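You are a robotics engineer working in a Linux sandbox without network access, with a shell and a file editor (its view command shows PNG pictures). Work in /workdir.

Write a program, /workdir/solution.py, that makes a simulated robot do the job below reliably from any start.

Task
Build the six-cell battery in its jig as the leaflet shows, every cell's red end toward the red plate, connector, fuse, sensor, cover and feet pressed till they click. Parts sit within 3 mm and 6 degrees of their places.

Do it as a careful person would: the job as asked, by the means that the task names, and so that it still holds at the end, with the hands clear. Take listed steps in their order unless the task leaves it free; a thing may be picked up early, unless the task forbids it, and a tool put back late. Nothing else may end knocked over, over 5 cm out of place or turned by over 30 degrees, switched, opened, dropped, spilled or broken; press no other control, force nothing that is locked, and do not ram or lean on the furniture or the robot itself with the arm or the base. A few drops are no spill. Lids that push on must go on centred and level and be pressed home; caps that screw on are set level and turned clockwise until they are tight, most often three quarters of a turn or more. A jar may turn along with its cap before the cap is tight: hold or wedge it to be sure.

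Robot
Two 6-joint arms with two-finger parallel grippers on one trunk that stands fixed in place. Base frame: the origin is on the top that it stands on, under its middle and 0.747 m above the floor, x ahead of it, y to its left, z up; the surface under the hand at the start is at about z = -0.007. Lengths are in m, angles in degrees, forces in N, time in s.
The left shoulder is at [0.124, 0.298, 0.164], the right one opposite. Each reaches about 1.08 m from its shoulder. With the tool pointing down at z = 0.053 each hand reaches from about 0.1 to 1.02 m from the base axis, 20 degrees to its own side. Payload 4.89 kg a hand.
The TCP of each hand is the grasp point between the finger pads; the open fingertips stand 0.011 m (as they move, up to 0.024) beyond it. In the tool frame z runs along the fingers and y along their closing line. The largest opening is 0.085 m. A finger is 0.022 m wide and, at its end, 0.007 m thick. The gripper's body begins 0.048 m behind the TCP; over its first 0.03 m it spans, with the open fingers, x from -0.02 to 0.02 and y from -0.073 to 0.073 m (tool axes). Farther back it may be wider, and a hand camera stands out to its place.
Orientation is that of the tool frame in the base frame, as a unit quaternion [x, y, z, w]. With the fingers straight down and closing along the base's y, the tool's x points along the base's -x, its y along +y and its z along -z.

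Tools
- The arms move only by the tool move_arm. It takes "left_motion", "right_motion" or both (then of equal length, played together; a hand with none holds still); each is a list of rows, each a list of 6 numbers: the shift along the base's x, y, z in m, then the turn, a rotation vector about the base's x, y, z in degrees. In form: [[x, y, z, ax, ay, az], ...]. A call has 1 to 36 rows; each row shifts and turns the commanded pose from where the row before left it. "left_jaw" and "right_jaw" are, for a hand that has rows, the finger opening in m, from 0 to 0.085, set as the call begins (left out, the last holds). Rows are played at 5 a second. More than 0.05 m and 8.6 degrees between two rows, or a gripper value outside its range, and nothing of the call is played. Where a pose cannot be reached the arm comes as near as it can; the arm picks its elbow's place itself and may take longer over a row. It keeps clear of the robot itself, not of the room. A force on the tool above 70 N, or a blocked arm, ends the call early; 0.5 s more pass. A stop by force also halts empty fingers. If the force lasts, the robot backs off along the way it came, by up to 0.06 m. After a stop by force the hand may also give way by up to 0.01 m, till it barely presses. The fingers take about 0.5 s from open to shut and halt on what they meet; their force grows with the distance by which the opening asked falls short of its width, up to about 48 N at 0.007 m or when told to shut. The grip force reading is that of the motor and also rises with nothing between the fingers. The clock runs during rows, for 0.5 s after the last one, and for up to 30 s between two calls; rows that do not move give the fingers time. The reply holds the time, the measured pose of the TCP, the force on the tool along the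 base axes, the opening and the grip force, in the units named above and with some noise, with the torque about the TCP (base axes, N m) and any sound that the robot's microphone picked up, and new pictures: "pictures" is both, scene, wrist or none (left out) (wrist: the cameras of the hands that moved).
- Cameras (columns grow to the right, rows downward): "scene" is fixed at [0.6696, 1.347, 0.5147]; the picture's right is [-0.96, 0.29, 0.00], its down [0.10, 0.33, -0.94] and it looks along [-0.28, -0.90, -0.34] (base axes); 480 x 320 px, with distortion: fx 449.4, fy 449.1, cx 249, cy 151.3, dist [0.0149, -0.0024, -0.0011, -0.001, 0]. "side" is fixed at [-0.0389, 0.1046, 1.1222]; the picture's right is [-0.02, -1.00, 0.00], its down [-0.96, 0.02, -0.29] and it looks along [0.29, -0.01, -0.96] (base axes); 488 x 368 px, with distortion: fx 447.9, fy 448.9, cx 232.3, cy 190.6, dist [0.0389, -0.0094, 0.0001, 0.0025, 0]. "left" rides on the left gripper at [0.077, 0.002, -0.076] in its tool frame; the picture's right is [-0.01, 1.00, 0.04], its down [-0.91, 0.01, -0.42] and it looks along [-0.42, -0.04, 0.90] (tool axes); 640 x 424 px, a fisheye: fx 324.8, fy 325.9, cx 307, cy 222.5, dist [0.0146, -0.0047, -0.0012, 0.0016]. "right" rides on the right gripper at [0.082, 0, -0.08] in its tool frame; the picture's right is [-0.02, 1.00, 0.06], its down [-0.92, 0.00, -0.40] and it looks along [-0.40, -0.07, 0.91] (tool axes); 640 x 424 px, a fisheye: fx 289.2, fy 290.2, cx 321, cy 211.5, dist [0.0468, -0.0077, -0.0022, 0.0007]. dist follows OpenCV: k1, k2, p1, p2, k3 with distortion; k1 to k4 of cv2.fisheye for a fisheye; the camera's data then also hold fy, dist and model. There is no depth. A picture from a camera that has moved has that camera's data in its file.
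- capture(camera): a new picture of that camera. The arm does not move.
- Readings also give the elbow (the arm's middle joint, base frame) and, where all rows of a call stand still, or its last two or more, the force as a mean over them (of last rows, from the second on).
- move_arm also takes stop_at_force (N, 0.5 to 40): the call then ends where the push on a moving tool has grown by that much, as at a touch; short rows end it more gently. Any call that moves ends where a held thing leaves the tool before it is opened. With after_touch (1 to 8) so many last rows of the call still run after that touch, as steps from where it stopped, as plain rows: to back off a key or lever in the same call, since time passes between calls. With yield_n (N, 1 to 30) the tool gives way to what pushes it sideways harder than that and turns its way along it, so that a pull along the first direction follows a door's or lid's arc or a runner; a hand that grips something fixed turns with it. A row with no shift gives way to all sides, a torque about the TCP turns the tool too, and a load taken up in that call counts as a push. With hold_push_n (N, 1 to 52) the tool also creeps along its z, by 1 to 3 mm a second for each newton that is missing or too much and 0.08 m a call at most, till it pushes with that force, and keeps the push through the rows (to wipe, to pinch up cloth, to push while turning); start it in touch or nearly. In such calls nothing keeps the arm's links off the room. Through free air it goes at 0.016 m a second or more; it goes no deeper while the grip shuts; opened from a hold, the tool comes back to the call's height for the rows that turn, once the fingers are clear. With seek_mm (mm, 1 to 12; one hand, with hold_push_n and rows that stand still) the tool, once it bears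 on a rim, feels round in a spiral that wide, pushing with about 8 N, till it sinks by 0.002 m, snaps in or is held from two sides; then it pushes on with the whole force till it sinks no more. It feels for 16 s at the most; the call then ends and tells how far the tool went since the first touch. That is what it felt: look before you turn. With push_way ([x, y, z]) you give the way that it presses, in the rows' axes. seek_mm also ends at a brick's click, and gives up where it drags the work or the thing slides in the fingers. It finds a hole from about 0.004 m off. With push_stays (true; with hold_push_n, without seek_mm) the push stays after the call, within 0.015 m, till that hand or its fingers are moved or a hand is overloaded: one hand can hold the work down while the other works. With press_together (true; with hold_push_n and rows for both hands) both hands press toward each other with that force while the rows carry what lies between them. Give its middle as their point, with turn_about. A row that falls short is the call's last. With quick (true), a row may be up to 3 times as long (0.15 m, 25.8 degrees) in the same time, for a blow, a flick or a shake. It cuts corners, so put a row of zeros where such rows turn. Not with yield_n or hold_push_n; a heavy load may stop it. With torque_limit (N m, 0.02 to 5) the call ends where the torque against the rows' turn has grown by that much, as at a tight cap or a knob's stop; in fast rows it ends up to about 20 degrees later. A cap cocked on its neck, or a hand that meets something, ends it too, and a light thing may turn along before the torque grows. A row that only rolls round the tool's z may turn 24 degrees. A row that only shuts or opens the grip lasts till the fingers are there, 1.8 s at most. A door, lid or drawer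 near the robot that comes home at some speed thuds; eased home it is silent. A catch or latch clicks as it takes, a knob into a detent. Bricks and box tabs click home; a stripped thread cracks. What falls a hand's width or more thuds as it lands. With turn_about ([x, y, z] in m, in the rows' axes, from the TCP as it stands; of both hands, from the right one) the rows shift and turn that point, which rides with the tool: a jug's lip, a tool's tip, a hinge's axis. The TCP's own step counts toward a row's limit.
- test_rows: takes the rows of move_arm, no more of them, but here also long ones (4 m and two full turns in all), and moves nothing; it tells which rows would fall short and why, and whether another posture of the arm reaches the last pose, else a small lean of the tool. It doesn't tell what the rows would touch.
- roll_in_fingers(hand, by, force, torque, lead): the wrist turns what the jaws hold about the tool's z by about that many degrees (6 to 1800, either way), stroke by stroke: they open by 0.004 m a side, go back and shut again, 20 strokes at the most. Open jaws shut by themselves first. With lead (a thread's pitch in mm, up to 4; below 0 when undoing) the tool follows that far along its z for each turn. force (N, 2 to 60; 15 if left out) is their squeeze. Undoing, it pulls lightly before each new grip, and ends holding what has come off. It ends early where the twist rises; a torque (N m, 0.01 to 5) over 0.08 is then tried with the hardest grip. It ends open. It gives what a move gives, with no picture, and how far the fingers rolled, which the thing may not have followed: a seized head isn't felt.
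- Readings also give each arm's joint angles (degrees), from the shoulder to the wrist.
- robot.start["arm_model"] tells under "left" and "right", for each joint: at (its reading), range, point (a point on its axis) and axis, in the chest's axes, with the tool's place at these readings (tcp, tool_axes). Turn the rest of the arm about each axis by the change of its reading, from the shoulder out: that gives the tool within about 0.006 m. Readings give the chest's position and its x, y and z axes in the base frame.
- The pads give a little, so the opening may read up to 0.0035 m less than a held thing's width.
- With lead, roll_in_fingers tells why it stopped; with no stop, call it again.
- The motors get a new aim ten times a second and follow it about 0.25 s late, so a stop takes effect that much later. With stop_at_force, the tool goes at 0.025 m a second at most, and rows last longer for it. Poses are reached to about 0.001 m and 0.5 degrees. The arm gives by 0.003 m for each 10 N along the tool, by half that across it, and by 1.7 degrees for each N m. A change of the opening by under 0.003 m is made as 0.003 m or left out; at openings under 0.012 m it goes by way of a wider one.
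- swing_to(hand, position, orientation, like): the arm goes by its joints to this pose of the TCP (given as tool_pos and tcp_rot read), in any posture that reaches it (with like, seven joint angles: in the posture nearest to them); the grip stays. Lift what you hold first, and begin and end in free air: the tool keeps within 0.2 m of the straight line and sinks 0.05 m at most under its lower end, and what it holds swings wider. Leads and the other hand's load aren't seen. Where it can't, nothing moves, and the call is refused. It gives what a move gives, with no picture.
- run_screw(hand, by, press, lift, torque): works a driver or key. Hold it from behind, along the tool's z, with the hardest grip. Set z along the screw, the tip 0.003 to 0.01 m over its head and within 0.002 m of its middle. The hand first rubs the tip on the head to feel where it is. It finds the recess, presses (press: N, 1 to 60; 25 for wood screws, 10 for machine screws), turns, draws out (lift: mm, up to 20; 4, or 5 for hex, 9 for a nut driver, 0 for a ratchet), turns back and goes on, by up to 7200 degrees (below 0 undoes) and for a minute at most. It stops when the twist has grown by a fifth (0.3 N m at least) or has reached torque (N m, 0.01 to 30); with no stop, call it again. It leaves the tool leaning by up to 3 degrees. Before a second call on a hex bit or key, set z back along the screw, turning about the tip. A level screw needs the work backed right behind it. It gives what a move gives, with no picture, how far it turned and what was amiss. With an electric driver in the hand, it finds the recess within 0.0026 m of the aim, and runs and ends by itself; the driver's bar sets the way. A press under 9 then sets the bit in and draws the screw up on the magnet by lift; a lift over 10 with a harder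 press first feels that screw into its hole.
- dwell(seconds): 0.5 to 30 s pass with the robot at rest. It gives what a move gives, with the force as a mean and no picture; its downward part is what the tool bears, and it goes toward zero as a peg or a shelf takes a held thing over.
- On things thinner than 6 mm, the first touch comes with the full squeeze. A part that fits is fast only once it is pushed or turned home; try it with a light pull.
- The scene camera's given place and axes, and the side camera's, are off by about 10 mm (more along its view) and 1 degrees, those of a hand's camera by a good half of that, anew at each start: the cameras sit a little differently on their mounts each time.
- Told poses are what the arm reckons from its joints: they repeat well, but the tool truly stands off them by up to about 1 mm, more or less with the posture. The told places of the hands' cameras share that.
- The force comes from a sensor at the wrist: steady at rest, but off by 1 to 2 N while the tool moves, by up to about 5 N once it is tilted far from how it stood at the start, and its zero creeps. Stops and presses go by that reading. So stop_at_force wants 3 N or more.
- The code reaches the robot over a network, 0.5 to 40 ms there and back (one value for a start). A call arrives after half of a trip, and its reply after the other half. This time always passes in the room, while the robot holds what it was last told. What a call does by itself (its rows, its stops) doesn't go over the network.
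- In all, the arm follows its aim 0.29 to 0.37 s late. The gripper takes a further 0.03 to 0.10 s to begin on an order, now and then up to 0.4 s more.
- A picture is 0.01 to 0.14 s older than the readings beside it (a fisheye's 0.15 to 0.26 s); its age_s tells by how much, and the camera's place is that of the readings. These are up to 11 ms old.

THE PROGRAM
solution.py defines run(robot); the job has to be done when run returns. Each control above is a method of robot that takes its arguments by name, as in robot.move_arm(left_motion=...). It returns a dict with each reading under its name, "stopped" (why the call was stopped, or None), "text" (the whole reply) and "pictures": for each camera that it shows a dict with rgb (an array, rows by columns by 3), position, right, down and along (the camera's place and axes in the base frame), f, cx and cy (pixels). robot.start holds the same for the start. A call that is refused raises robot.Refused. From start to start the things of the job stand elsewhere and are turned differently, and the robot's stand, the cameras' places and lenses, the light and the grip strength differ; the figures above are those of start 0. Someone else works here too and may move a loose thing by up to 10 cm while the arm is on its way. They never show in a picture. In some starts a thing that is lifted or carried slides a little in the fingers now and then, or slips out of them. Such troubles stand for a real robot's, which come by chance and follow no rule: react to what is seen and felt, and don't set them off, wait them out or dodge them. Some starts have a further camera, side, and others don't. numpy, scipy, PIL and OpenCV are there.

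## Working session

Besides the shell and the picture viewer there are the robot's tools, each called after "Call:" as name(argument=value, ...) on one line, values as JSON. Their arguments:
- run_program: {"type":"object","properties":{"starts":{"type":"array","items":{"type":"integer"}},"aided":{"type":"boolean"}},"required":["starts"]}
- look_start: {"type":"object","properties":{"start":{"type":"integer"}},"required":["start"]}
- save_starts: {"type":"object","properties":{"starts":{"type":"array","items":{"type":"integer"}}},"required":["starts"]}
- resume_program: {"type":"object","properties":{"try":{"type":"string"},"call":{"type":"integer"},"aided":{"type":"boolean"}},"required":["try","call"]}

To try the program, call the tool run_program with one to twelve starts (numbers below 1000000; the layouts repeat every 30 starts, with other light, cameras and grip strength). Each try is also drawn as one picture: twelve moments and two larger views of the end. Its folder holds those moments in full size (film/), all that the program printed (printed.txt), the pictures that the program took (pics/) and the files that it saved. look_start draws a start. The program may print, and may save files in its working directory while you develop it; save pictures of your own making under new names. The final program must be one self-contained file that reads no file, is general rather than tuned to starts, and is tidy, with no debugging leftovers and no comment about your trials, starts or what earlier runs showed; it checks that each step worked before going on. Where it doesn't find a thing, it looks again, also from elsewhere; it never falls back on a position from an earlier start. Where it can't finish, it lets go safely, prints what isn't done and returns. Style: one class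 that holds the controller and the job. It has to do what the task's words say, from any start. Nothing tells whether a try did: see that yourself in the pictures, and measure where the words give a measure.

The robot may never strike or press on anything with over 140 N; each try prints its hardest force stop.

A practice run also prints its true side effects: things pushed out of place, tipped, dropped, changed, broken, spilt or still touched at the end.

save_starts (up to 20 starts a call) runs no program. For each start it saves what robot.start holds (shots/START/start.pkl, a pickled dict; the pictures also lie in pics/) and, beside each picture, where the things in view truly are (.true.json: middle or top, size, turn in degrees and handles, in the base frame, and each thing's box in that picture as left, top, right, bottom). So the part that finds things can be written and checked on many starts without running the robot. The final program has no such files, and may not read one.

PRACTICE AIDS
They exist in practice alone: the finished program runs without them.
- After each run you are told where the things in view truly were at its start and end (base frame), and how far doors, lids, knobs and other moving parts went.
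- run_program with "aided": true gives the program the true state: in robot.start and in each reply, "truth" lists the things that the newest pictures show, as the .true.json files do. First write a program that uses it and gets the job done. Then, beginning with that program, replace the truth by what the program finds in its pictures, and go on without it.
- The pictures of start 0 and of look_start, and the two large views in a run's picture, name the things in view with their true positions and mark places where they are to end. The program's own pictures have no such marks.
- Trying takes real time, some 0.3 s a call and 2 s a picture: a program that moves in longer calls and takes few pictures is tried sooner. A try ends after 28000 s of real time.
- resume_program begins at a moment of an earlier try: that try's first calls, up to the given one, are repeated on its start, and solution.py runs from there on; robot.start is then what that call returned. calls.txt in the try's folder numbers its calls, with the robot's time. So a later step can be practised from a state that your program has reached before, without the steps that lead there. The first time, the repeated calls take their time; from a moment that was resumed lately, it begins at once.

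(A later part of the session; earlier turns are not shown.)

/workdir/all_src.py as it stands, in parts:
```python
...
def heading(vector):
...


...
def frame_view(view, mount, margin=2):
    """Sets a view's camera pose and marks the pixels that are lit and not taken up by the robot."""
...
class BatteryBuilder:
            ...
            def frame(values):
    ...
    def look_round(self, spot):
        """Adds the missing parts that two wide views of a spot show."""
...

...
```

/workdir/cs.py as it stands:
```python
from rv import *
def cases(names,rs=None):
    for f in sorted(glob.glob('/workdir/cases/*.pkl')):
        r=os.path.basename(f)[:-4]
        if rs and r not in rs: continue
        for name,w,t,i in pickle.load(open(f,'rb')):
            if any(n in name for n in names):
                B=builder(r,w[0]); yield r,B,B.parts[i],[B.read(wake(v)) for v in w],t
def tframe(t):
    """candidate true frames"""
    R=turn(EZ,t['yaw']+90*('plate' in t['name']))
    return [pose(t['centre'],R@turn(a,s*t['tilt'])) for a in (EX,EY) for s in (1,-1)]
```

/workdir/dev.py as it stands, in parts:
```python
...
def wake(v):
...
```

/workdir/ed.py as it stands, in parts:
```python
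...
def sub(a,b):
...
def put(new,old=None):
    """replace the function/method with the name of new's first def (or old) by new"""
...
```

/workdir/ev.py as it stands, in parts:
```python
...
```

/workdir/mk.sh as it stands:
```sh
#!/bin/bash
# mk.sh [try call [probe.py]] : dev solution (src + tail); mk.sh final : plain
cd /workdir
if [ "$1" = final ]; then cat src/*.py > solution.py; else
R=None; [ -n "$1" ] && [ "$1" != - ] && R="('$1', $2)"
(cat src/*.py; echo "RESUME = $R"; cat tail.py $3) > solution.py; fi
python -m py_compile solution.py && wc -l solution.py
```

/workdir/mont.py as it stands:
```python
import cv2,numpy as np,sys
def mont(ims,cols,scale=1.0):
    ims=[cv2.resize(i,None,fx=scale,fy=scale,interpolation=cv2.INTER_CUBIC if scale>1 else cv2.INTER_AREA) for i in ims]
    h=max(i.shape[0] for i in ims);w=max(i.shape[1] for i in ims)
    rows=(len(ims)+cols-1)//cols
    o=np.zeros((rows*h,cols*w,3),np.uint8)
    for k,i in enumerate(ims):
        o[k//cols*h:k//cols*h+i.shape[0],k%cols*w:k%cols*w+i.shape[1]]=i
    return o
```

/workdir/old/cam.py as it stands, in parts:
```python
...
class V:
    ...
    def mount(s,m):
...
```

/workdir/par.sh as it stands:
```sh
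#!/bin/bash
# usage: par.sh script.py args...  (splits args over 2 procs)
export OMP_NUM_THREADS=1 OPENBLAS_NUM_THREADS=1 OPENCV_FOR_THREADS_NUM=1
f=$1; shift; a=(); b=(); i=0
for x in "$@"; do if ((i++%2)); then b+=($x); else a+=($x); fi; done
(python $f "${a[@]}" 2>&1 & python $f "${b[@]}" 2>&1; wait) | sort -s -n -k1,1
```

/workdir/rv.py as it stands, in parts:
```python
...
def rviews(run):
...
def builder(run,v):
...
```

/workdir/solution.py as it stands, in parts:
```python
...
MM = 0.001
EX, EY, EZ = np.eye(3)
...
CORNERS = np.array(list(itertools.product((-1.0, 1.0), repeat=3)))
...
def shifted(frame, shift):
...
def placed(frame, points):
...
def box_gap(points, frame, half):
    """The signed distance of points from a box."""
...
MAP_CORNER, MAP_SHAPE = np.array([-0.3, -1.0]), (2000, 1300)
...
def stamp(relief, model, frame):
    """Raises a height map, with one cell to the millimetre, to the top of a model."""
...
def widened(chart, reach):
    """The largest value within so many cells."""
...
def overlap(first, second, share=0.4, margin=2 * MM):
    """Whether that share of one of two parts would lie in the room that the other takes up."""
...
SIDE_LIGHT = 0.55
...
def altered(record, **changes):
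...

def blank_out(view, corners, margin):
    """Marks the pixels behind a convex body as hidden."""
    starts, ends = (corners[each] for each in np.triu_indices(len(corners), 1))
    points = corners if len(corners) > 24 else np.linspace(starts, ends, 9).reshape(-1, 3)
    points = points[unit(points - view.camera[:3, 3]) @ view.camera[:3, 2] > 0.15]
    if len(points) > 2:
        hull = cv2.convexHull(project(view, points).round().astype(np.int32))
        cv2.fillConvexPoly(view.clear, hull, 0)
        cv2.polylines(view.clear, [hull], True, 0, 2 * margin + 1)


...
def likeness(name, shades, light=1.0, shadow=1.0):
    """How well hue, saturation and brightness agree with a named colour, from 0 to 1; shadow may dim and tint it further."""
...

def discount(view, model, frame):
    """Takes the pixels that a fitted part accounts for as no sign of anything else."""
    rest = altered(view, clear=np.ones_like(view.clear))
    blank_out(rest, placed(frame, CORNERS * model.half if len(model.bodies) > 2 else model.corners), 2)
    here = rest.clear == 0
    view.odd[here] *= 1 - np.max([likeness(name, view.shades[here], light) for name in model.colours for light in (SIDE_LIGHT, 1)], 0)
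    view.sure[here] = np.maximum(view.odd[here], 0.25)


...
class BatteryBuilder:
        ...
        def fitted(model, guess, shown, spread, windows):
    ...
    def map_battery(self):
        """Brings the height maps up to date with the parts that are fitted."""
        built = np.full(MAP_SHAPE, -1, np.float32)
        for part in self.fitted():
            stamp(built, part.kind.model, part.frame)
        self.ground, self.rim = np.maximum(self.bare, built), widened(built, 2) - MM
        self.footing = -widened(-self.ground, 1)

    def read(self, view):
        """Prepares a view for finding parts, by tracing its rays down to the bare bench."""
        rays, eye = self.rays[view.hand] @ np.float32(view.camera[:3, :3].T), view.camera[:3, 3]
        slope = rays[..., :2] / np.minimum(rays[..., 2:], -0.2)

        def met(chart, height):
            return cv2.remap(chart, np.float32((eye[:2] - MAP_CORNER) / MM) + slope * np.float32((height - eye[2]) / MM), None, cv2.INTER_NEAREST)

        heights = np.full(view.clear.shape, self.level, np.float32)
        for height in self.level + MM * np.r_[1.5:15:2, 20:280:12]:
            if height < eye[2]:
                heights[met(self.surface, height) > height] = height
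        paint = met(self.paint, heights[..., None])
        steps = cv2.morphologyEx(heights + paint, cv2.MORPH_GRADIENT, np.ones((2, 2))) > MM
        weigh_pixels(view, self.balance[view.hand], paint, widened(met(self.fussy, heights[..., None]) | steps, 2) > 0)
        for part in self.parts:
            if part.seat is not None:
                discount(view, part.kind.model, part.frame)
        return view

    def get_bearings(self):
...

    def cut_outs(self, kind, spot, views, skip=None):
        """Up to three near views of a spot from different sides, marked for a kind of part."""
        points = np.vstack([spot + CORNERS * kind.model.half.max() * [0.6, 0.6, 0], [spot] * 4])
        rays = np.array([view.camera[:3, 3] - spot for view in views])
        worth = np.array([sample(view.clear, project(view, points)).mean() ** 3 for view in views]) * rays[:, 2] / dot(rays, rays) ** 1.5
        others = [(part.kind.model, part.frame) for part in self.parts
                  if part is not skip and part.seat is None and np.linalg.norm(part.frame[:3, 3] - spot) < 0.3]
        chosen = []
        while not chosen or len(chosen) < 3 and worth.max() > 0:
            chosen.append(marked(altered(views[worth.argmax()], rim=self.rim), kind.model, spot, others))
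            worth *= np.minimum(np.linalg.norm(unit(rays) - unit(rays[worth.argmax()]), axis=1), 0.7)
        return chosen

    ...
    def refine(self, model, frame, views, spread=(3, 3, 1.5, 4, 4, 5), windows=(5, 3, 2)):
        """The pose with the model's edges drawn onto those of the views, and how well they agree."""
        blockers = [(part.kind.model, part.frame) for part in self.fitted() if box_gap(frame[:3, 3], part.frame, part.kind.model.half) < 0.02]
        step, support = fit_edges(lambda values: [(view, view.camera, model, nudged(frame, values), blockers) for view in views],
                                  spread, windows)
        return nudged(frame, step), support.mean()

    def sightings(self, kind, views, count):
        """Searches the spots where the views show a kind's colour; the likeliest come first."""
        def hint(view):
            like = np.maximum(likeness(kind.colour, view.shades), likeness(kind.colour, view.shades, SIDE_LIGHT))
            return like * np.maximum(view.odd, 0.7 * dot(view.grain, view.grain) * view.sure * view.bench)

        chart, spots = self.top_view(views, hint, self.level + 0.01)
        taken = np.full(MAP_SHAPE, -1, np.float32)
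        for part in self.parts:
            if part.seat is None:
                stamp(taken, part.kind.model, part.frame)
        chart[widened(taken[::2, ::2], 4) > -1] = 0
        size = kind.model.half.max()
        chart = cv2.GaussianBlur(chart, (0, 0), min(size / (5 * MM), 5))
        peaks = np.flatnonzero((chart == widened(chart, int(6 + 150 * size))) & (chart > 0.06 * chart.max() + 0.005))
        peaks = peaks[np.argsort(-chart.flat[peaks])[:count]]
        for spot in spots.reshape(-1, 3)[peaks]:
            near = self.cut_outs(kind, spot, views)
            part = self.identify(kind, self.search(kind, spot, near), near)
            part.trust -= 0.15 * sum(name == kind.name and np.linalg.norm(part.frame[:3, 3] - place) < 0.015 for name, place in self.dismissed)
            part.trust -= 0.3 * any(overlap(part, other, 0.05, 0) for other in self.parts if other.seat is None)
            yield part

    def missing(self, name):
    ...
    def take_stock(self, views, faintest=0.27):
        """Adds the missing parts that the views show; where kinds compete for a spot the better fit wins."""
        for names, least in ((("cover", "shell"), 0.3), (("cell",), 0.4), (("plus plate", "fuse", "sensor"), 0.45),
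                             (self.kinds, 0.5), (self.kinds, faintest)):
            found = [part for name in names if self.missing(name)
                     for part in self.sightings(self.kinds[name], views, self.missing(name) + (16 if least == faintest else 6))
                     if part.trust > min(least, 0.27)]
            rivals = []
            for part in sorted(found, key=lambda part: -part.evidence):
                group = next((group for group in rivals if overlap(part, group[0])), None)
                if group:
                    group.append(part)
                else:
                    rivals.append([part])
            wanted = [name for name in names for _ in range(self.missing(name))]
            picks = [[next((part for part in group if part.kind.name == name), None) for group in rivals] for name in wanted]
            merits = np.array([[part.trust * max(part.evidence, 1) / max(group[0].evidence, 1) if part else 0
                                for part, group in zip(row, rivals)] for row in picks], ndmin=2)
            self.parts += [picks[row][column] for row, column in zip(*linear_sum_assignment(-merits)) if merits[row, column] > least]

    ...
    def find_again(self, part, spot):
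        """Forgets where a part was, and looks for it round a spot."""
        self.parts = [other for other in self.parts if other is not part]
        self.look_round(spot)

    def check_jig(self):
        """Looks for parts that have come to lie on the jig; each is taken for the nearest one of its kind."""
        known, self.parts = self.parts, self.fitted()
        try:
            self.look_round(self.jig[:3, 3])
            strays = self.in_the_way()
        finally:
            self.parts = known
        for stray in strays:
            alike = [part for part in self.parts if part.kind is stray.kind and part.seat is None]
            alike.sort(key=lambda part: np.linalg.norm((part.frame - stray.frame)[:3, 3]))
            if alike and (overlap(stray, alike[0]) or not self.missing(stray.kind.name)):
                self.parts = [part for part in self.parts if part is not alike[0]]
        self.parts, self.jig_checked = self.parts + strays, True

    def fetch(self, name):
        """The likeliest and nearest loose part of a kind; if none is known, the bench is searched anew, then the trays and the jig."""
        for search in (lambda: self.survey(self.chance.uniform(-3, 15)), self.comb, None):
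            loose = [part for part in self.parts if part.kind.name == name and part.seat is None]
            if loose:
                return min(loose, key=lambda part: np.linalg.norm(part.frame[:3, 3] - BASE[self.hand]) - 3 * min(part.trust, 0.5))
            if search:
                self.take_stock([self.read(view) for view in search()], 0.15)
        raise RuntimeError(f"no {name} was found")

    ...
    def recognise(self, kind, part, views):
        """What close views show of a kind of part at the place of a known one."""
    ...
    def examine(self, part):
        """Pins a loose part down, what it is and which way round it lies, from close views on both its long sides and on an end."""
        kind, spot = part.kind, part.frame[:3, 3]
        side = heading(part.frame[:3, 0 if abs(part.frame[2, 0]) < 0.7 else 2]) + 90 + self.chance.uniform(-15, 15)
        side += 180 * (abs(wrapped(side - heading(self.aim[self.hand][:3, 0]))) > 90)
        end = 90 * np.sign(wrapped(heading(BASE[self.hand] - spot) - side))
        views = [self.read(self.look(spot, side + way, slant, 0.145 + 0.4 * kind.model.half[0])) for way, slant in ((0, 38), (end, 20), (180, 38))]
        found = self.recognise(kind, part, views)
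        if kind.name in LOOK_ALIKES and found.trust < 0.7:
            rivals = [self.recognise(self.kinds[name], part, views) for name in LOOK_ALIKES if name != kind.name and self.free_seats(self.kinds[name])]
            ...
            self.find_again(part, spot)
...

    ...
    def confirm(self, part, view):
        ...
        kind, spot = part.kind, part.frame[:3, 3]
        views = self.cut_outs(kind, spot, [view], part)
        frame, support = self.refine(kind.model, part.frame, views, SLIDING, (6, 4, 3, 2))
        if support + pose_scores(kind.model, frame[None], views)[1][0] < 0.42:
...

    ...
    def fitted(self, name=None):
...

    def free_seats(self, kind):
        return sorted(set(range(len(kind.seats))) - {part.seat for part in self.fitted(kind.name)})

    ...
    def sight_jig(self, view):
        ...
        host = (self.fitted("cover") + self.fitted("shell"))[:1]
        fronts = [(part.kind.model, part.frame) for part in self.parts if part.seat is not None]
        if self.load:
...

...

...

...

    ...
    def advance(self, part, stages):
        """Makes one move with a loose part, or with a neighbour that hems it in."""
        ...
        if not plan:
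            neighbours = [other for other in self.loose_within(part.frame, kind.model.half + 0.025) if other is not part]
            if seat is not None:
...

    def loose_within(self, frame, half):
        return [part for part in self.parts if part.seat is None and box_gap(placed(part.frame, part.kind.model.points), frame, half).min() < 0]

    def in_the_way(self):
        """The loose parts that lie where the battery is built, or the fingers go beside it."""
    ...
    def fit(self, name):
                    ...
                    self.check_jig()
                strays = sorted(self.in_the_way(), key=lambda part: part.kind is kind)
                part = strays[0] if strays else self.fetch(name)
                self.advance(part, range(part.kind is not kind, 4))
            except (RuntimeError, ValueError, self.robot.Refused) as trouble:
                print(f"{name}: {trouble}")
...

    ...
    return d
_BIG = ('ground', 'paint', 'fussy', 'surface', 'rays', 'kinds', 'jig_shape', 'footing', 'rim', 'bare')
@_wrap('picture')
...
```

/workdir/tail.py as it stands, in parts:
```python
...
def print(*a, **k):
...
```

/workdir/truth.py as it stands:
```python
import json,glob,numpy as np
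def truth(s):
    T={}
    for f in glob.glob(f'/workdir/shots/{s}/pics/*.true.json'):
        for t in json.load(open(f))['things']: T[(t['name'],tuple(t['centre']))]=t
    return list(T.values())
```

```bash
cd /workdir && cat dev.py | head -40; cat > t_stack.py <<'E'
from rv import *
run='019_start52'; V=rviews(run)
for ns in ((113,116),(311,314)):
    vs=[v for v in V if v.n in ns]; B=builder(run,vs[-1]); B.parts=[p for p in B.parts if p.kind.name not in('shell',)]
    if os.environ.get('NOM'): B.parts=[p for p in B.parts if p.kind.name!='minus plate']
    print([(t['name'],np.array(t['centre'])*1000,t['yaw'],t['tilt']) for t in vs[-1].truth if any(n in t['name'] for n in('shell','cover','minus'))],B.level)
    views=[frame_view(wake(v),B.mount[v.hand]) for v in vs]
    it=iter(views); B.look=lambda *a,**k:next(it)
    old=B.sightings
    def s(kind,*a):
        for p in old(kind,*a):
            if p.trust>.1: print('   ',kind.name,p.frame[:3,3]*1000,'yaw %.0f'%heading(p.frame[:3,0]),p.frame[2,:3].round(2),'ev %.0f trust %.2f'%(p.evidence,p.trust))
            yield p
    B.sightings=s; n=len(B.parts); t=time.time()
    B.look_round(np.zeros(3)); print([(p.kind.name,p.frame[:3,3]*1000,round(p.trust,2)) for p in B.parts[n:]],time.time()-t)
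E
python t_stack.py; python vw.py 019_start52 113 116
```

```text
import glob,pickle,sys,time,os
with open('/tmp/all_src%d'%os.getpid(),'w') as _o: _o.write(''.join(open(f).read() for f in sorted(glob.glob('/workdir/src/*.py'))))
os.replace('/tmp/all_src%d'%os.getpid(),'/workdir/all_src.py')
from all_src import *
from mont import mont
from truth import truth
np.set_printoptions(precision=2,suppress=True,linewidth=170)
def gam(a,g=0.6): return (255*(np.clip(a,0,255)/255.)**g).astype(np.uint8)
def oldviews(run):
    CAL=np.load('cal0.npy'); out=[]
    for tag,h,r in pickle.load(open(f'runs/{run}/log.pkl','rb')):
        p=r['pictures'][h]; told=pose(p['position'],Rotation.from_matrix(np.stack([p['right'],p['down'],p['along']],1)).as_matrix())
        v=Record(hand=h,tag=tag,told=told,camera=told@nudged(pose(),CAL[0 if h=='right' else 1][11:]),image=p['rgb'].astype(np.float32),focal=np.array([p['f'],p['fy']]),centre=np.array([p['cx'],p['cy']]),distortion=p['dist'])
        v.lit=np.ones((424,640),np.float32); v.clear=v.lit.copy()
        if h+'_tool_pos' in r:
            v.tool=pose(r[h+'_tool_pos'],Rotation.from_quat(r[h+'_tcp_rot']).as_matrix()); v.opening=r[h+'_opening']
            for _,c in gripper_solids(v.opening): blank_out(v,placed(v.tool,c*MM))
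        out.append(v)
    return out
def draw(v,items,size=400,g=.7,pad=12,masked=True,centre=None):
    P=np.vstack([project(v,placed(f,m.corners)) for m,f in (items if centre is None else [centre])]); lo,hi=P.min(0)-pad,P.max(0)+pad
    k=size/(hi-lo).max(); wh=np.maximum(((hi-lo)*k).astype(int),8)
    a=cv2.warpAffine(gam(v.image[:,:,::-1],g),np.array([[k,0,-lo[0]*k],[0,k,-lo[1]*k]]),(int(wh[0]),int(wh[1])),flags=cv2.INTER_CUBIC)
    for m,f in items:
        mid,sp=edges_in_sight(v,v.camera,m,f)
        for p,q in zip((project(v,placed(f,mid-sp*.22))-lo)*k*16,(project(v,placed(f,mid+sp*.22))-lo)*k*16):
            cv2.line(a,tuple(map(int,p)),tuple(map(int,q)),(255,0,255),1,cv2.LINE_AA,4)
    return a
def grid(v,F,z,cx,cy,w,h,res,S=.9411,g=.6,plane='xy'):
    ax,ay={'xy':(0,1),'xz':(0,2),'yz':(1,2)}[plane]; az=3-ax-ay
    X,Y=np.meshgrid(cx+(np.arange(int(w/res))-(int(w/res)-1)/2)*res,cy-(np.arange(int(h/res))-(int(h/res)-1)/2)*res)
    P=np.zeros(X.shape+(3,)); P[...,ax]=X; P[...,ay]=Y; P[...,az]=z
    a=gam(sample(v.image,project(v,placed(F,P*S*MM)),cv2.INTER_CUBIC)[:,:,::-1],g).copy(); st=5 if res<.2 else 10
    for t in range(int(np.ceil((cx-w/2)/st))*st,int(cx+w/2),st):
        u=int(round((t-cx)/res+(a.shape[1]-1)/2)); cv2.line(a,(u,0),(u,8),(0,255,255))
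        if t%(2*st)==0: cv2.putText(a,str(t),(u-10,20),0,.35,(0,255,255))
    for t in range(int(np.ceil((cy-h/2)/st))*st,int(cy+h/2),st):
        u=int(round(-(t-cy)/res+(a.shape[0]-1)/2)); cv2.line(a,(0,u),(8,u),(0,255,255)); cv2.putText(a,str(t),(10,u+4),0,.35,(0,255,255))
    return a
def fitdims(groups,make,d0,frames,wins=(4,3,2,2),sp=1.0,pspread=(5,5,5,5,5,5)):
[('battery shell', array([410., 187.,  27.]), 12.0, 2), ('minus plate', array([611., 254.,   7.]), 78.0, 0), ('battery cover', array([452., 182.,  10.]), -102.0, 2)] -0.0009368774604608682
    shell [411.62 186.77  23.4 ] yaw 12 [-0. -0.  1.] ev 1665 trust 0.14
    shell [411.76 186.82  23.4 ] yaw 12 [-0. -0.  1.] ev 1705 trust 0.15
    minus plate [339.56 154.21  11.81] yaw -168 [-0.  1. -0.] ev 158 trust 0.44
    minus plate [376.78 204.41   7.81] yaw -169 [ 0.  1. -0.] ev 177 trust 0.47
    minus plate [504.29 182.39   3.88] yaw -168 [ 0.    0.97 -0.23] ev 219 trust 0.64
    minus plate [507.74 232.5    7.81] yaw 10 [0. 1. 0.] ev 135 trust 0.16
    minus plate [609.87 253.33   8.22] yaw 169 [-0. -0.  1.] ev 192 trust 0.56
    minus plate [ 351.75 -211.45   13.24] yaw 110 [-0.05  0.47  0.88] ev 66 trust 0.46
[('minus plate', array([504.29, 182.39,   3.88]), np.float64(0.64))] 11.354532957077026
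[('battery shell', array([404., 203.,  28.]), 5.0, 2), ('minus plate', array([611., 254.,   7.]), 78.0, 0), ('battery cover', array([452., 183.,  10.]), -102.0, 2)] -0.0009368774604608682
    shell [403.96 203.86  21.49] yaw 5 [ 0. -0.  1.] ev 2299 trust 0.21
    shell [404.01 203.87  21.49] yaw 5 [ 0. -0.  1.] ev 2288 trust 0.20
    shell [397.09 205.2   15.79] yaw 4 [0.02 0.03 1.  ] ev 1874 trust 0.29
    shell [404.6  203.88  23.57] yaw 5 [-0.04  0.03  1.  ] ev 2573 trust 0.36
[] 9.312731981277466
```

View /workdir/v/x.png

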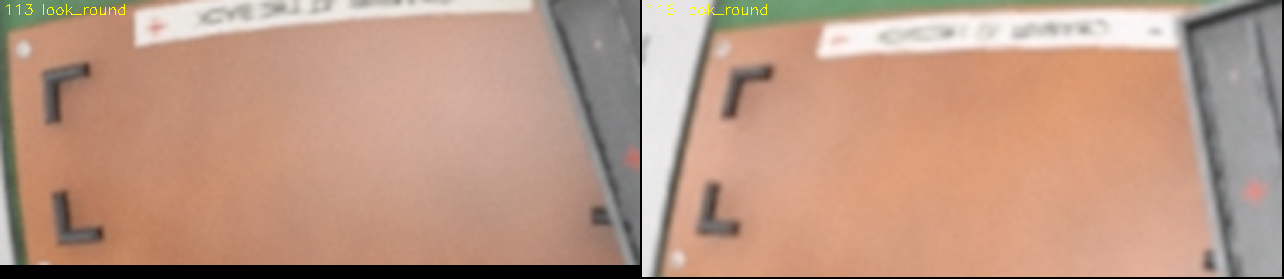

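```bash
cd /workdir && cp -r src old/src_019b && python - <<'E'
from ed import *
put('''
def discounted(view, parts):
    """The view with the pixels that some parts account for taken as no sign of anything else."""
    view = altered(view, odd=view.odd.copy(), sure=view.sure.copy()) if parts else view
    for part in parts:
        model, rest = part.kind.model, altered(view, clear=np.ones_like(view.clear))
        blank_out(rest, placed(part.frame, CORNERS * model.half if len(model.bodies) > 2 else model.corners), 2)
        here = rest.clear == 0
        view.odd[here] *= 1 - np.max([likeness(name, view.shades[here], light) for name in model.colours for light in (SIDE_LIGHT, 1)], 0)
        view.sure[here] = np.maximum(view.odd[here], 0.25)
    return view
''','discount')
sub('''        for part in self.parts:
            if part.seat is not None:
                discount(view, part.kind.model, part.frame)
        return view
''','''        return discounted(view, self.fitted())
''')
put('''
    def map_battery(self, props=()):
        """Brings the height maps up to date with the fitted parts, and with loose ones that another may lie on."""
        built, self.fixed = np.full(MAP_SHAPE, -1, np.float32), self.fitted() + list(props)
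        for part in self.fixed:
            stamp(built, part.kind.model, part.frame)
        self.ground, self.rim = np.maximum(self.bare, built), widened(built, 2) - MM
        self.footing = -widened(-self.ground, 1)
''')
sub('''    def cut_outs(self, kind, spot, views, skip=None):''','''    def beneath(self, part):
        """The loose parts over which a part has come to lie."""
        earlier = itertools.takewhile(lambda other: other is not part, self.parts)
        return [other for other in earlier if other.seat is None
                and overlap(altered(part, frame=shifted(part.frame, (other.frame - part.frame)[2, 3] * EZ)), other, 0.04, -MM)]

    def rest_on(self, props, views):
        """Counts some loose parts as bench for the search that follows; returns the views for it."""
        self.map_battery(props)
        return [discounted(view, props) for view in views]

    def cut_outs(self, kind, spot, views, skip=None):''')
sub('''        others = [(part.kind.model, part.frame) for part in self.parts
                  if part is not skip and part.seat is None and np.linalg.norm(part.frame[:3, 3] - spot) < 0.3]
''','''        others = [(part.kind.model, part.frame) for part in without(self.parts, skip, *self.fixed) if np.linalg.norm(part.frame[:3, 3] - spot) < 0.3]
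''')
sub('''for part in self.fitted() if box_gap(frame[:3, 3]''','''for part in self.fixed if box_gap(frame[:3, 3]''')
sub('''        for part in self.parts:
            if part.seat is None:
                stamp(taken, part.kind.model, part.frame)
''','''        for part in without(self.parts, *self.fixed):
            stamp(taken, part.kind.model, part.frame)
''')
sub('''            part.trust -= 0.3 * any(overlap(part, other, 0.05, 0) for other in self.parts if other.seat is None)
''','''            part.trust -= 0.3 * sum(any(overlap(part, other, share, 0) for other in self.loose()) for share in (0.05, 0.4))
''')
sub('''        for names, least in ((("cover", "shell"), 0.3), (("cell",), 0.4), (("plus plate", "fuse", "sensor"), 0.45),
                             (self.kinds, 0.5), (self.kinds, faintest)):
            found = [part for name in names if self.missing(name)
                     for part in self.sightings(self.kinds[name], views, self.missing(name) + (16 if least == faintest else 6))
''','''        large, bright = ("cover", "shell"), ("plus plate", "fuse", "sensor")
        for names, least, heaped in ((large, 0.3, False), (large, 0.3, True), (("cell",), 0.4, False), (bright, 0.45, False),
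                                     (self.kinds, 0.5, False), (self.kinds, 0.5, True), (self.kinds, faintest, False)):
            shown = self.rest_on(self.loose() * heaped, views)
            found = [part for name in names if self.missing(name)
                     for part in self.sightings(self.kinds[name], shown, self.missing(name) + (16 if least == faintest else 6))
''')
sub('''def blank_out(view''','''def without(records, *unwanted):
    return [record for record in records if all(record is not each for each in unwanted)]


def blank_out(view''')
sub('''        self.parts = [other for other in self.parts if other is not part]
        self.look_round(spot)''','''        self.parts = without(self.parts, part)
        self.look_round(spot)''')
put('''
    def check_jig(self):
        """Looks for parts that have come to lie on the jig; each is taken for the nearest one of its kind."""
        known, self.parts = self.parts, self.fitted()
        try:
            self.look_round(self.jig[:3, 3])
            seen, strays = self.loose(), self.on_jig()
        finally:
            self.parts = known
        for stray in strays:
            alike = sorted(self.loose(stray.kind.name), key=lambda part: np.linalg.norm((part.frame - stray.frame)[:3, 3]))
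            if alike and (overlap(stray, alike[0]) or not self.missing(stray.kind.name)):
                self.parts = without(self.parts, alike[0])
        self.parts, self.jig_checked = self.parts + strays, True
        for part in seen:
            if self.missing(part.kind.name) and not any(overlap(part, other, 0.05) for other in self.parts):
                self.parts.append(part)
''')
sub('''            loose = [part for part in self.parts if part.kind.name == name and part.seat is None]
            if loose:
                return min(loose, key''','''            if self.loose(name):
                return min(self.loose(name), key''')
sub('''    def free_seats(self, kind):''','''    def loose(self, name=None):
        return [part for part in self.parts if name in (part.kind.name, None) and part.seat is None]

    def free_seats(self, kind):''')
sub('''        found = self.recognise(kind, part, views)
        if kind.name in LOOK''','''        views = self.rest_on(self.beneath(part), views)
        found = self.recognise(kind, part, views)
        if kind.name in LOOK''')
sub('''        views = self.cut_outs(kind, spot, [view], part)
''','''        views = self.cut_outs(kind, spot, self.rest_on(self.beneath(part), [view]), part)
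''')
put('''
    def loose_within(self, frame, half):
        return [part for part in self.loose() if box_gap(placed(part.frame, part.kind.model.points), frame, half).min() < 0]
''')
put('''
    def on_jig(self):
        """The loose parts that lie where the battery is built, or the fingers go beside it."""
        return self.loose_within(self.jig, self.kinds["shell"].model.half + (0.008, 0.018, 0.03))

    def in_the_way(self):
        return self.on_jig() + [part for part in self.loose("shell") + self.loose("cover") if self.beneath(part)]
''','in_the_way')
sub('''neighbours = [other for other in self.loose_within(part.frame, kind.model.half + 0.025) if other is not part]''','''neighbours = without(self.loose_within(part.frame, kind.model.half + 0.025), part)''')
sub('''                strays = sorted(self.in_the_way(), key=lambda part: part.kind is kind)
                part = strays[0] if strays else self.fetch(name)
                self.advance(part, range(part.kind is not kind, 4))
''','''                strays = sorted(self.in_the_way(), key=lambda part: (not self.beneath(part), part.kind is kind))
                part = strays[0] if strays else self.fetch(name)
                self.advance(part, range(any(stray.kind is not kind for stray in strays), 4))
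''')
sub('''        fronts = [(part.kind.model, part.frame) for part in self.parts if part.seat is not None]''','''        fronts = [(part.kind.model, part.frame) for part in self.fitted()]''')
sub('''        for part in self.parts:
            if part.seat is not None:
                part.frame = slide @ part.frame
''','''        for part in self.fitted():
            part.frame = slide @ part.frame
''')
sub("""'footing', 'rim', 'bare')""","""'footing', 'rim', 'bare', 'fixed')""")
E
./mk.sh; grep -n "discount(" *.py src/*.py | grep -v all_src | grep -v solution.py; python t_stack.py
```

```text
2122 solution.py
[('battery shell', array([410., 187.,  27.]), 12.0, 2), ('minus plate', array([611., 254.,   7.]), 78.0, 0), ('battery cover', array([452., 182.,  10.]), -102.0, 2)] -0.0009368774604608682
    shell [411.62 186.77  23.4 ] yaw 12 [-0. -0.  1.] ev 1665 trust 0.14
    shell [410.53 186.86  30.15] yaw 12 [ 0. -0.  1.] ev 1981 trust 0.45
    shell [396.75 195.43  29.84] yaw 2 [ 0. -0.  1.] ev 491 trust 0.10
    minus plate [609.9  253.32   8.22] yaw -11 [0. 0. 1.] ev 194 trust 0.56
    minus plate [ 352.85 -211.89   14.85] yaw -72 [-0.06 -0.41  0.91] ev 62 trust 0.46
[('shell', array([410.53, 186.86,  30.15]), np.float64(0.45)), ('minus plate', array([609.9 , 253.32,   8.22]), np.float64(0.56))] 8.034209489822388
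[('battery shell', array([404., 203.,  28.]), 5.0, 2), ('minus plate', array([611., 254.,   7.]), 78.0, 0), ('battery cover', array([452., 183.,  10.]), -102.0, 2)] -0.0009368774604608682
    shell [403.96 203.86  21.49] yaw 5 [ 0. -0.  1.] ev 2299 trust 0.21
    shell [389.88 201.14  30.17] yaw 5 [0. 0. 1.] ev 2791 trust 0.50
    shell [404.86 202.72  28.31] yaw 5 [0.01 0.05 1.  ] ev 3046 trust 0.68
[('shell', array([404.86, 202.72,  28.31]), np.float64(0.68))] 6.675619125366211
```

```bash
cd /workdir; cat mkcases.py t_ex.py; python mkcases.py 019 | tail -3; time (R=019_start52 N=shell ./par.sh t_ex.py 0 1; R=019_start59 N=foot ./par.sh t_ex.py 0 1)
```

```text
"""cases/<run>.pkl : list of (name, state, views(png), truth, part index) for examine; DS starts get a pseudo run dir"""
from ev import *
import t_find
for r in runs(*sys.argv[1:]) if sys.argv[1]!='DS' else []:
    out=[]; seen=set()
    for r,name,w,i in events(['examine'],[''],[r]):
        p=w[0].state['parts'][i]; c=[t for t in (tnear(v,name,p.frame[:3,3]) for v in w[::-1]) if t and np.linalg.norm(t['centre']-p.frame[:3,3])<.02]
        t=c[0] if c else None
        key=(name,tuple(np.round(np.array(t['centre'])/.004)),t['tilt']//30) if t else (name,tuple(np.round(p.frame[:2,3]/.02)))
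        if len(w)>1 and key not in seen: seen.add(key); out.append((name,w,t,i))
    pickle.dump(out,open('cases/%s.pkl'%r,'wb')); print(r,len(out))
if sys.argv[1]=='DS':
  for s in DS:
    B,w,vs,T=t_find.setup(s); B.take_stock(w); d='runs/000_start%d'%s; os.makedirs(d,exist_ok=True); big=('ground','paint','fussy','surface','rays')
    open(d+'/big.bin','wb').write(zlib.compress(pickle.dumps({k:getattr(B,k) for k in big}),1)); open(d+'/log.txt','w')
    st={k:v for k,v in vars(B).items() if k not in big+('robot','reply','kinds','jig_shape')}; st['parts']=[altered(p,kind=p.kind.name) for p in B.parts]
    G={}; out=[]
    for k,v in enumerate(vs):
        if isinstance(v.tag,tuple): v.n=k; v.state=st; G.setdefault(v.tag,[]).append(v)
    for tag,g in G.items():
        name=t_find.short(tag[0]); c=[(np.linalg.norm(p.frame[:3,3]-tag[1]),i) for i,p in enumerate(B.parts) if p.kind.name==name]
        if len(g)>1 and c and min(c)[0]<.02:
            t=tnear(g[0],name,np.array(tag[1])); out.append((name,g,t if t and np.linalg.norm(np.subtract(t['centre'],tag[1]))<.02 else None,min(c)[1]))
    pickle.dump(out,open('cases/000_start%d.pkl'%s,'wb')); print(s,len(out),flush=True)
"""t_ex.py half names... ; prints cases where examine is off"""
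from cs import *
half=int(sys.argv[1]); names=os.environ.get('N','').split(',')
rs=[os.path.basename(f)[:-4] for f in sorted(glob.glob('cases/%s*.pkl'%os.environ.get('R','')))][half::2]; res={}; n=0; t0=time.time(); sh={}
for r,B,p,w,t in cases(names,rs):
    it=iter(w[:3] if len(w)>2 else [w[0],altered(w[0],clear=0*w[0].clear),w[1]]); B.look=lambda *a:next(it); B.read=lambda v:v; B.find_again=lambda *a:0; n+=1; name=p.kind.name
    if p.seat is not None: continue
    try: B.examine(p)
    except RuntimeError as e: print(r,w[0].n,name,'LOST',t and t['tilt']); continue
    res[r,w[0].n]=p.frame
    if w[0].n==179: continue
    if t:
        d=(p.frame[:3,3]-t['centre'])*1000; tilt=np.degrees(np.arccos(np.clip(p.frame[2,2],-1,1))); yaw=wrapped(heading(p.frame[:3,0])-t['yaw']-90*('plate' in name))
        bad=np.linalg.norm(d)>2.2 or name!='cell' and abs(tilt-t['tilt'])>7 or name!='foot' and abs(p.frame[2,0])<.7 and min(abs(yaw),999 if name in('cell','shell','cover') else 180-abs(yaw))>6
        if bad: print(r,w[0].n,name,'d',d.round(1),'tilt %.0f true %d yaw %.0f'%(tilt,t['tilt'],yaw),'up',p.frame[2,:3].round(1))
pickle.dump(res,open('cases/res%d.bin'%half,'wb')); print(999,n,'cases %.0fs'%(time.time()-t0))
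019_start57 23
019_start58 21
019_start59 33
999 3 cases 23s
999 46 cases 486s
Still running in the background as job /tmp/bash_jobs.1000/f4addd38c574 (pid 10193).
```

```bash
cat /tmp/bash_jobs.1000/f4addd38c574/stdout | tail -22; cd /workdir; grep -n "foot" runs/019_start59/log.txt | cut -c1-170 | head -50
```

```text
999 3 cases 23s
999 46 cases 486s
016_start48 1485 foot LOST None
017_start55 890 foot LOST None
019_start59 960 foot LOST None
019_start59 1079 foot LOST None
019_start59 1190 foot LOST None
019_start59 1250 foot LOST None
019_start59 1314 foot LOST None
019_start59 1386 foot LOST None
019_start59 1446 foot LOST None
019_start59 1507 foot LOST None
019_start59 960 foot LOST None
019_start59 1079 foot LOST None
019_start59 1190 foot LOST None
019_start59 1250 foot LOST None
019_start59 1314 foot LOST None
019_start59 1386 foot LOST None
019_start59 1446 foot LOST None
019_start59 1507 foot LOST None
999 12 cases 24s
999 59 cases 275s
1:75 74s stock cover [487 229] 1.17; shell [322 374] 0.90; cell [376 37] 1.13; cell [400 -160] 1.11; cell [184 -289] 1.09; cell [158 49] 1.07; cell [78 -93] 0.96; cell [4
3:81 109s stock cover [487 227] 1.13; shell [323 374] 0.77; cell [376 37] 1.17; cell [159 49] 1.16; cell [184 -290] 0.93; cell [78 -93] 1.01; cell [400 -160] 0.82; fuse [
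253:957 1109s == foot [434.9 32.3 2.8] wall 1181
254:972 1125s stock foot [306 -109] 0.83 MISSING []
255:972 1125s !! foot: the foot wasn't where it had been seen
257:975 1129s == foot [306.9 -109.6 2.1] wall 1203
267:1003 1172s == foot [391.5 147.5 2.1] wall 1240
277:1032 1214s == foot [391.5 147.5 2.8] wall 1275
290:1076 1264s == foot [436 -37 2.8] wall 1323
291:1091 1280s stock foot [327 -75] 0.50 MISSING []
292:1091 1280s !! foot: the foot wasn't where it had been seen
294:1094 1285s == foot [327.6 -75.6 2.8] wall 1343
303:1123 1319s !! foot: something lies where the foot was to go
307:1133 1332s == foot [324.9 -73.9 2] wall 1387
308:1148 1349s stock foot [327 -75] 0.54 MISSING []
309:1148 1349s !! foot: the foot wasn't where it had been seen
311:1151 1352s == foot [327.1 -75.6 2.8] wall 1406
312:1166 1372s stock foot [326 -76] 0.62 MISSING []
313:1166 1372s !! foot: the foot wasn't where it had been seen
315:1169 1377s == foot [326.8 -76.1 2.1] wall 1429
316:1184 1392s stock foot [434 -121] 0.40 MISSING []
317:1184 1392s !! foot: the foot wasn't where it had been seen
319:1187 1397s == foot [434.3 -121.4 1.1] wall 1450
320:1202 1416s stock MISSING ['foot']
321:1202 1416s !! foot: the foot wasn't where it had been seen
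323:1247 1454s stock foot [604 -327] 0.25 MISSING []
324:1247 1454s == foot [604.4 -327.1 2.8] wall 1513
326:1263 1486s stock MISSING ['foot']
327:1263 1486s !! foot: the foot wasn't where it had been seen
329:1311 1526s stock foot [395 -283] 0.23 MISSING []
330:1311 1526s == foot [395.9 -283.1 2.6] wall 1586
331:1326 1551s stock MISSING ['foot']
332:1326 1551s !! foot: the foot wasn't where it had been seen
334:1371 1587s stock foot [411 -109] 0.22 MISSING []
335:1371 1587s == foot [411 -109.7 0.7] wall 1648
338:1398 1628s stock MISSING ['foot']
339:1398 1628s !! foot: the foot wasn't where it had been seen
341:1443 1666s stock foot [447 18] 0.16 MISSING []
342:1443 1666s == foot [447.9 18.1 1.1] wall 1726
343:1458 1694s stock MISSING ['foot']
344:1458 1694s !! foot: the foot wasn't where it had been seen
346:1503 1734s stock foot [425 -332] 0.16 MISSING []
347:1503 1734s == foot [425.5 -332.4 2.8] wall 1791
348:1522 1768s stock MISSING ['foot']
349:1522 1768s !! foot: the foot wasn't where it had been seen
351:1567 1807s stock foot [326 -75] 0.15 MISSING []
352:1567 1807s == foot [326.6 -76 2.8] wall 1860
359:1585 1839s !! foot: the fingers didn't close on the foot
361:1588 1842s == foot [327 -76.5 2.8] wall 1885
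397:1685 1917s !! foot: the foot isn't home in its seat
```

```bash
cd /workdir; cat sc.py; ./lg.sh 019_start59 1094 1135 | cut -c1-200; python sc.py 019_59:1097 019_59:1136 019_59:1591
```

```text
"""sc.py run:n ... [-t] : raw crop + overlay (found, or -t true pose) of examine cases"""
from cs import *
res={**pickle.load(open('cases/res0.bin','rb')),**pickle.load(open('cases/res1.bin','rb'))}; ims=[]
for a in sys.argv[1:]:
    if a[0]=='-': continue
    f,n=a.split(':'); f=f[:3]+'_start'+f[4:]
    for name,w,t,i in pickle.load(open('cases/%s.pkl'%f,'rb')):
        if w[0].n!=int(n): continue
        B=builder(f,w[0]); p=B.parts[i]; w=[wake(v) for v in w]; k=p.kind; F=res.get((f,w[0].n),p.frame)
        if '-t' in sys.argv: F=B.refine(k.model,tframe(t)[0],w,(.7,.7,.5,.1,.1,1))[0]
        for v in w: ims+=[draw(v,[],int(os.environ.get("Z",300)),centre=(k.model,F),g=1.3 if 'link' in name else .7),draw(v,[(k.model,F)],int(os.environ.get("Z",300)),g=1.3 if 'link' in name else .7)]
sheet(ims,1200//int(os.environ.get("Z",300)),'x')
1094 == foot [327.6 -75.6 2.8] wall 1343
1103 examined up [-1 -0 0]
1103 plan left seat None w 14/26 tilt 45>45 tip [-1.6 0 1.6] [391.5 147.5 2.8]
1106 confirmed [-1.2 1 -0 -0 -0 0.4]
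1107 l ft_jaw 0.026 [357.8 -109.8 86.5] F [-2 1 -1] open 26.0/0
1111 lower -1.5 err [0.2 -0.2 -1.5]
1114 l ft_jaw 0.006 [337.6 -87.9 20.4] F [-1 1 -0] open 13.2/32
1119 load [-0.1 -0 4.6 0 0.3 -0] sup None
1121 lower 7.0 err [-0.7 0.4 7]
1123 !! foot: something lies where the foot was to go
1128 load [-5.6 -0 -0.5 0 0 -0] sup None
1130 lower None err [0.3 -0.1 -3.5]
1131 l ft_jaw 0.018 [337 -87 23.9] F [-1 1 -0] open 18.1/0
1133 == foot [324.9 -73.9 2] wall 1387
```

View /workdir/v/x.png

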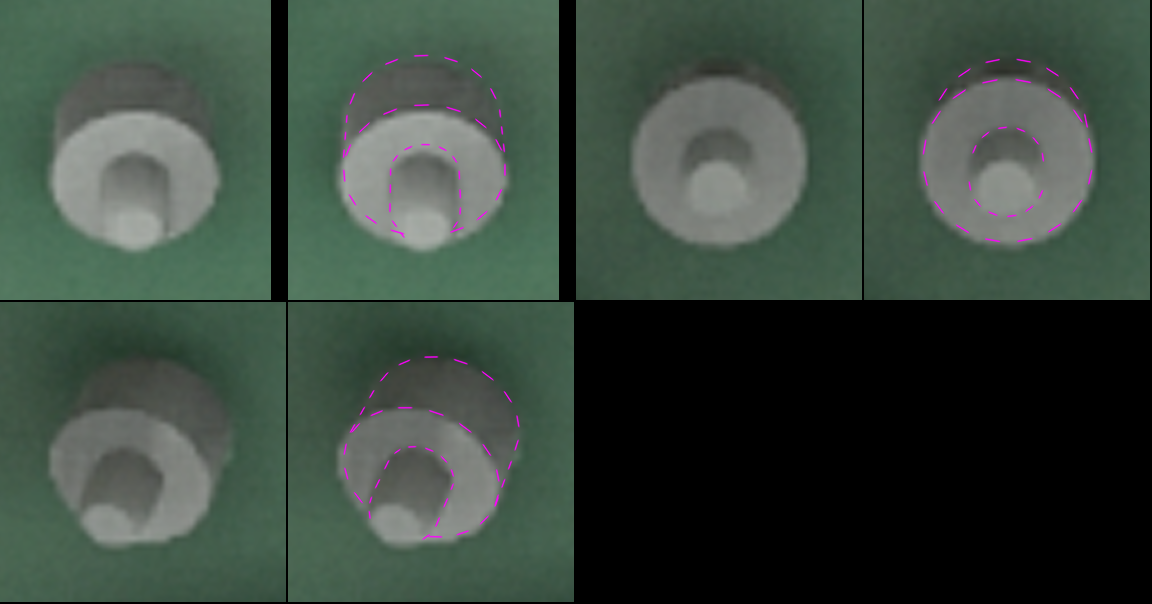

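```bash
cd /workdir; time (R=019 ./par.sh t_stock.py 0 1 | cut -c1-250); time (N=cover,shell K=10 NOLOOK=1 RM=.4 timeout 300 ./par.sh t_route.py 2 4 2>&1 | tail)
```

```text
019_start58 FALSE [] MISS [] low []
019_start59 FALSE [('foot', array([435.,  32.]), 0.8), ('foot', array([436., -37.]), 0.69)] MISS [] low [('board', 0.33)]
019_start56 FALSE [] MISS [] low []
019_start57 FALSE [] MISS [] low []
019_start52 FALSE [('link plate', array([469., 306.]), 0.34)] MISS ['minus plate'] low []
019_start54 FALSE [] MISS [] low []
                                                          ~~~~~~~~~~~~~~~~~~~~~^^^
IndexError: list index out of range
Traceback (most recent call last):
  File "/workdir/t_route.py", line 24, in <module>
    why='plan'; m=B.plan(p,p.frame); out.append(show(m))
                  ~~~~~~^^^^^^^^^^^
  File "/workdir/all_src.py", line 1630, in plan
    seat = self.seat_under(altered(part, frame=frame)) or self.free_seats(kind)[0]
                                                          ~~~~~~~~~~~~~~~~~~~~~^^^
IndexError: list index out of range
real	2m59.601s
user	5m46.009s
sys	0m1.225s

real	0m10.683s
user	0m19.826s
sys	0m0.401s
```

```bash
cd /workdir; time (N=cover K=14 NOLOOK=1 RM=.4 timeout 400 ./par.sh t_route.py 2 4 2>&1 | tail); ./mk.sh; df -h /workdir | tail -1; du -sh runs
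```

```text
2 plan cover F r431 a-78 yaw 145 up [0 0 1] 1 
99 4 scale 1.00 0 / 14 [ 0 14] [] rows 597 18s
99 2 scale 0.96 1 / 14 [ 0 14] ['cove'] rows 560 19s
2122 solution.py
/dev/vda        252G  7.9G   74G  10% /
5.4G	runs
real	0m27.795s
user	0m52.437s
sys	0m0.445s
```

```bash
cd /workdir; ps aux | grep -c "python t_"; ls runs | tail -3; ./mk.sh; cp -r src old/src_020
```

```text
1
019_start57
019_start58
019_start59
2122 solution.py
```

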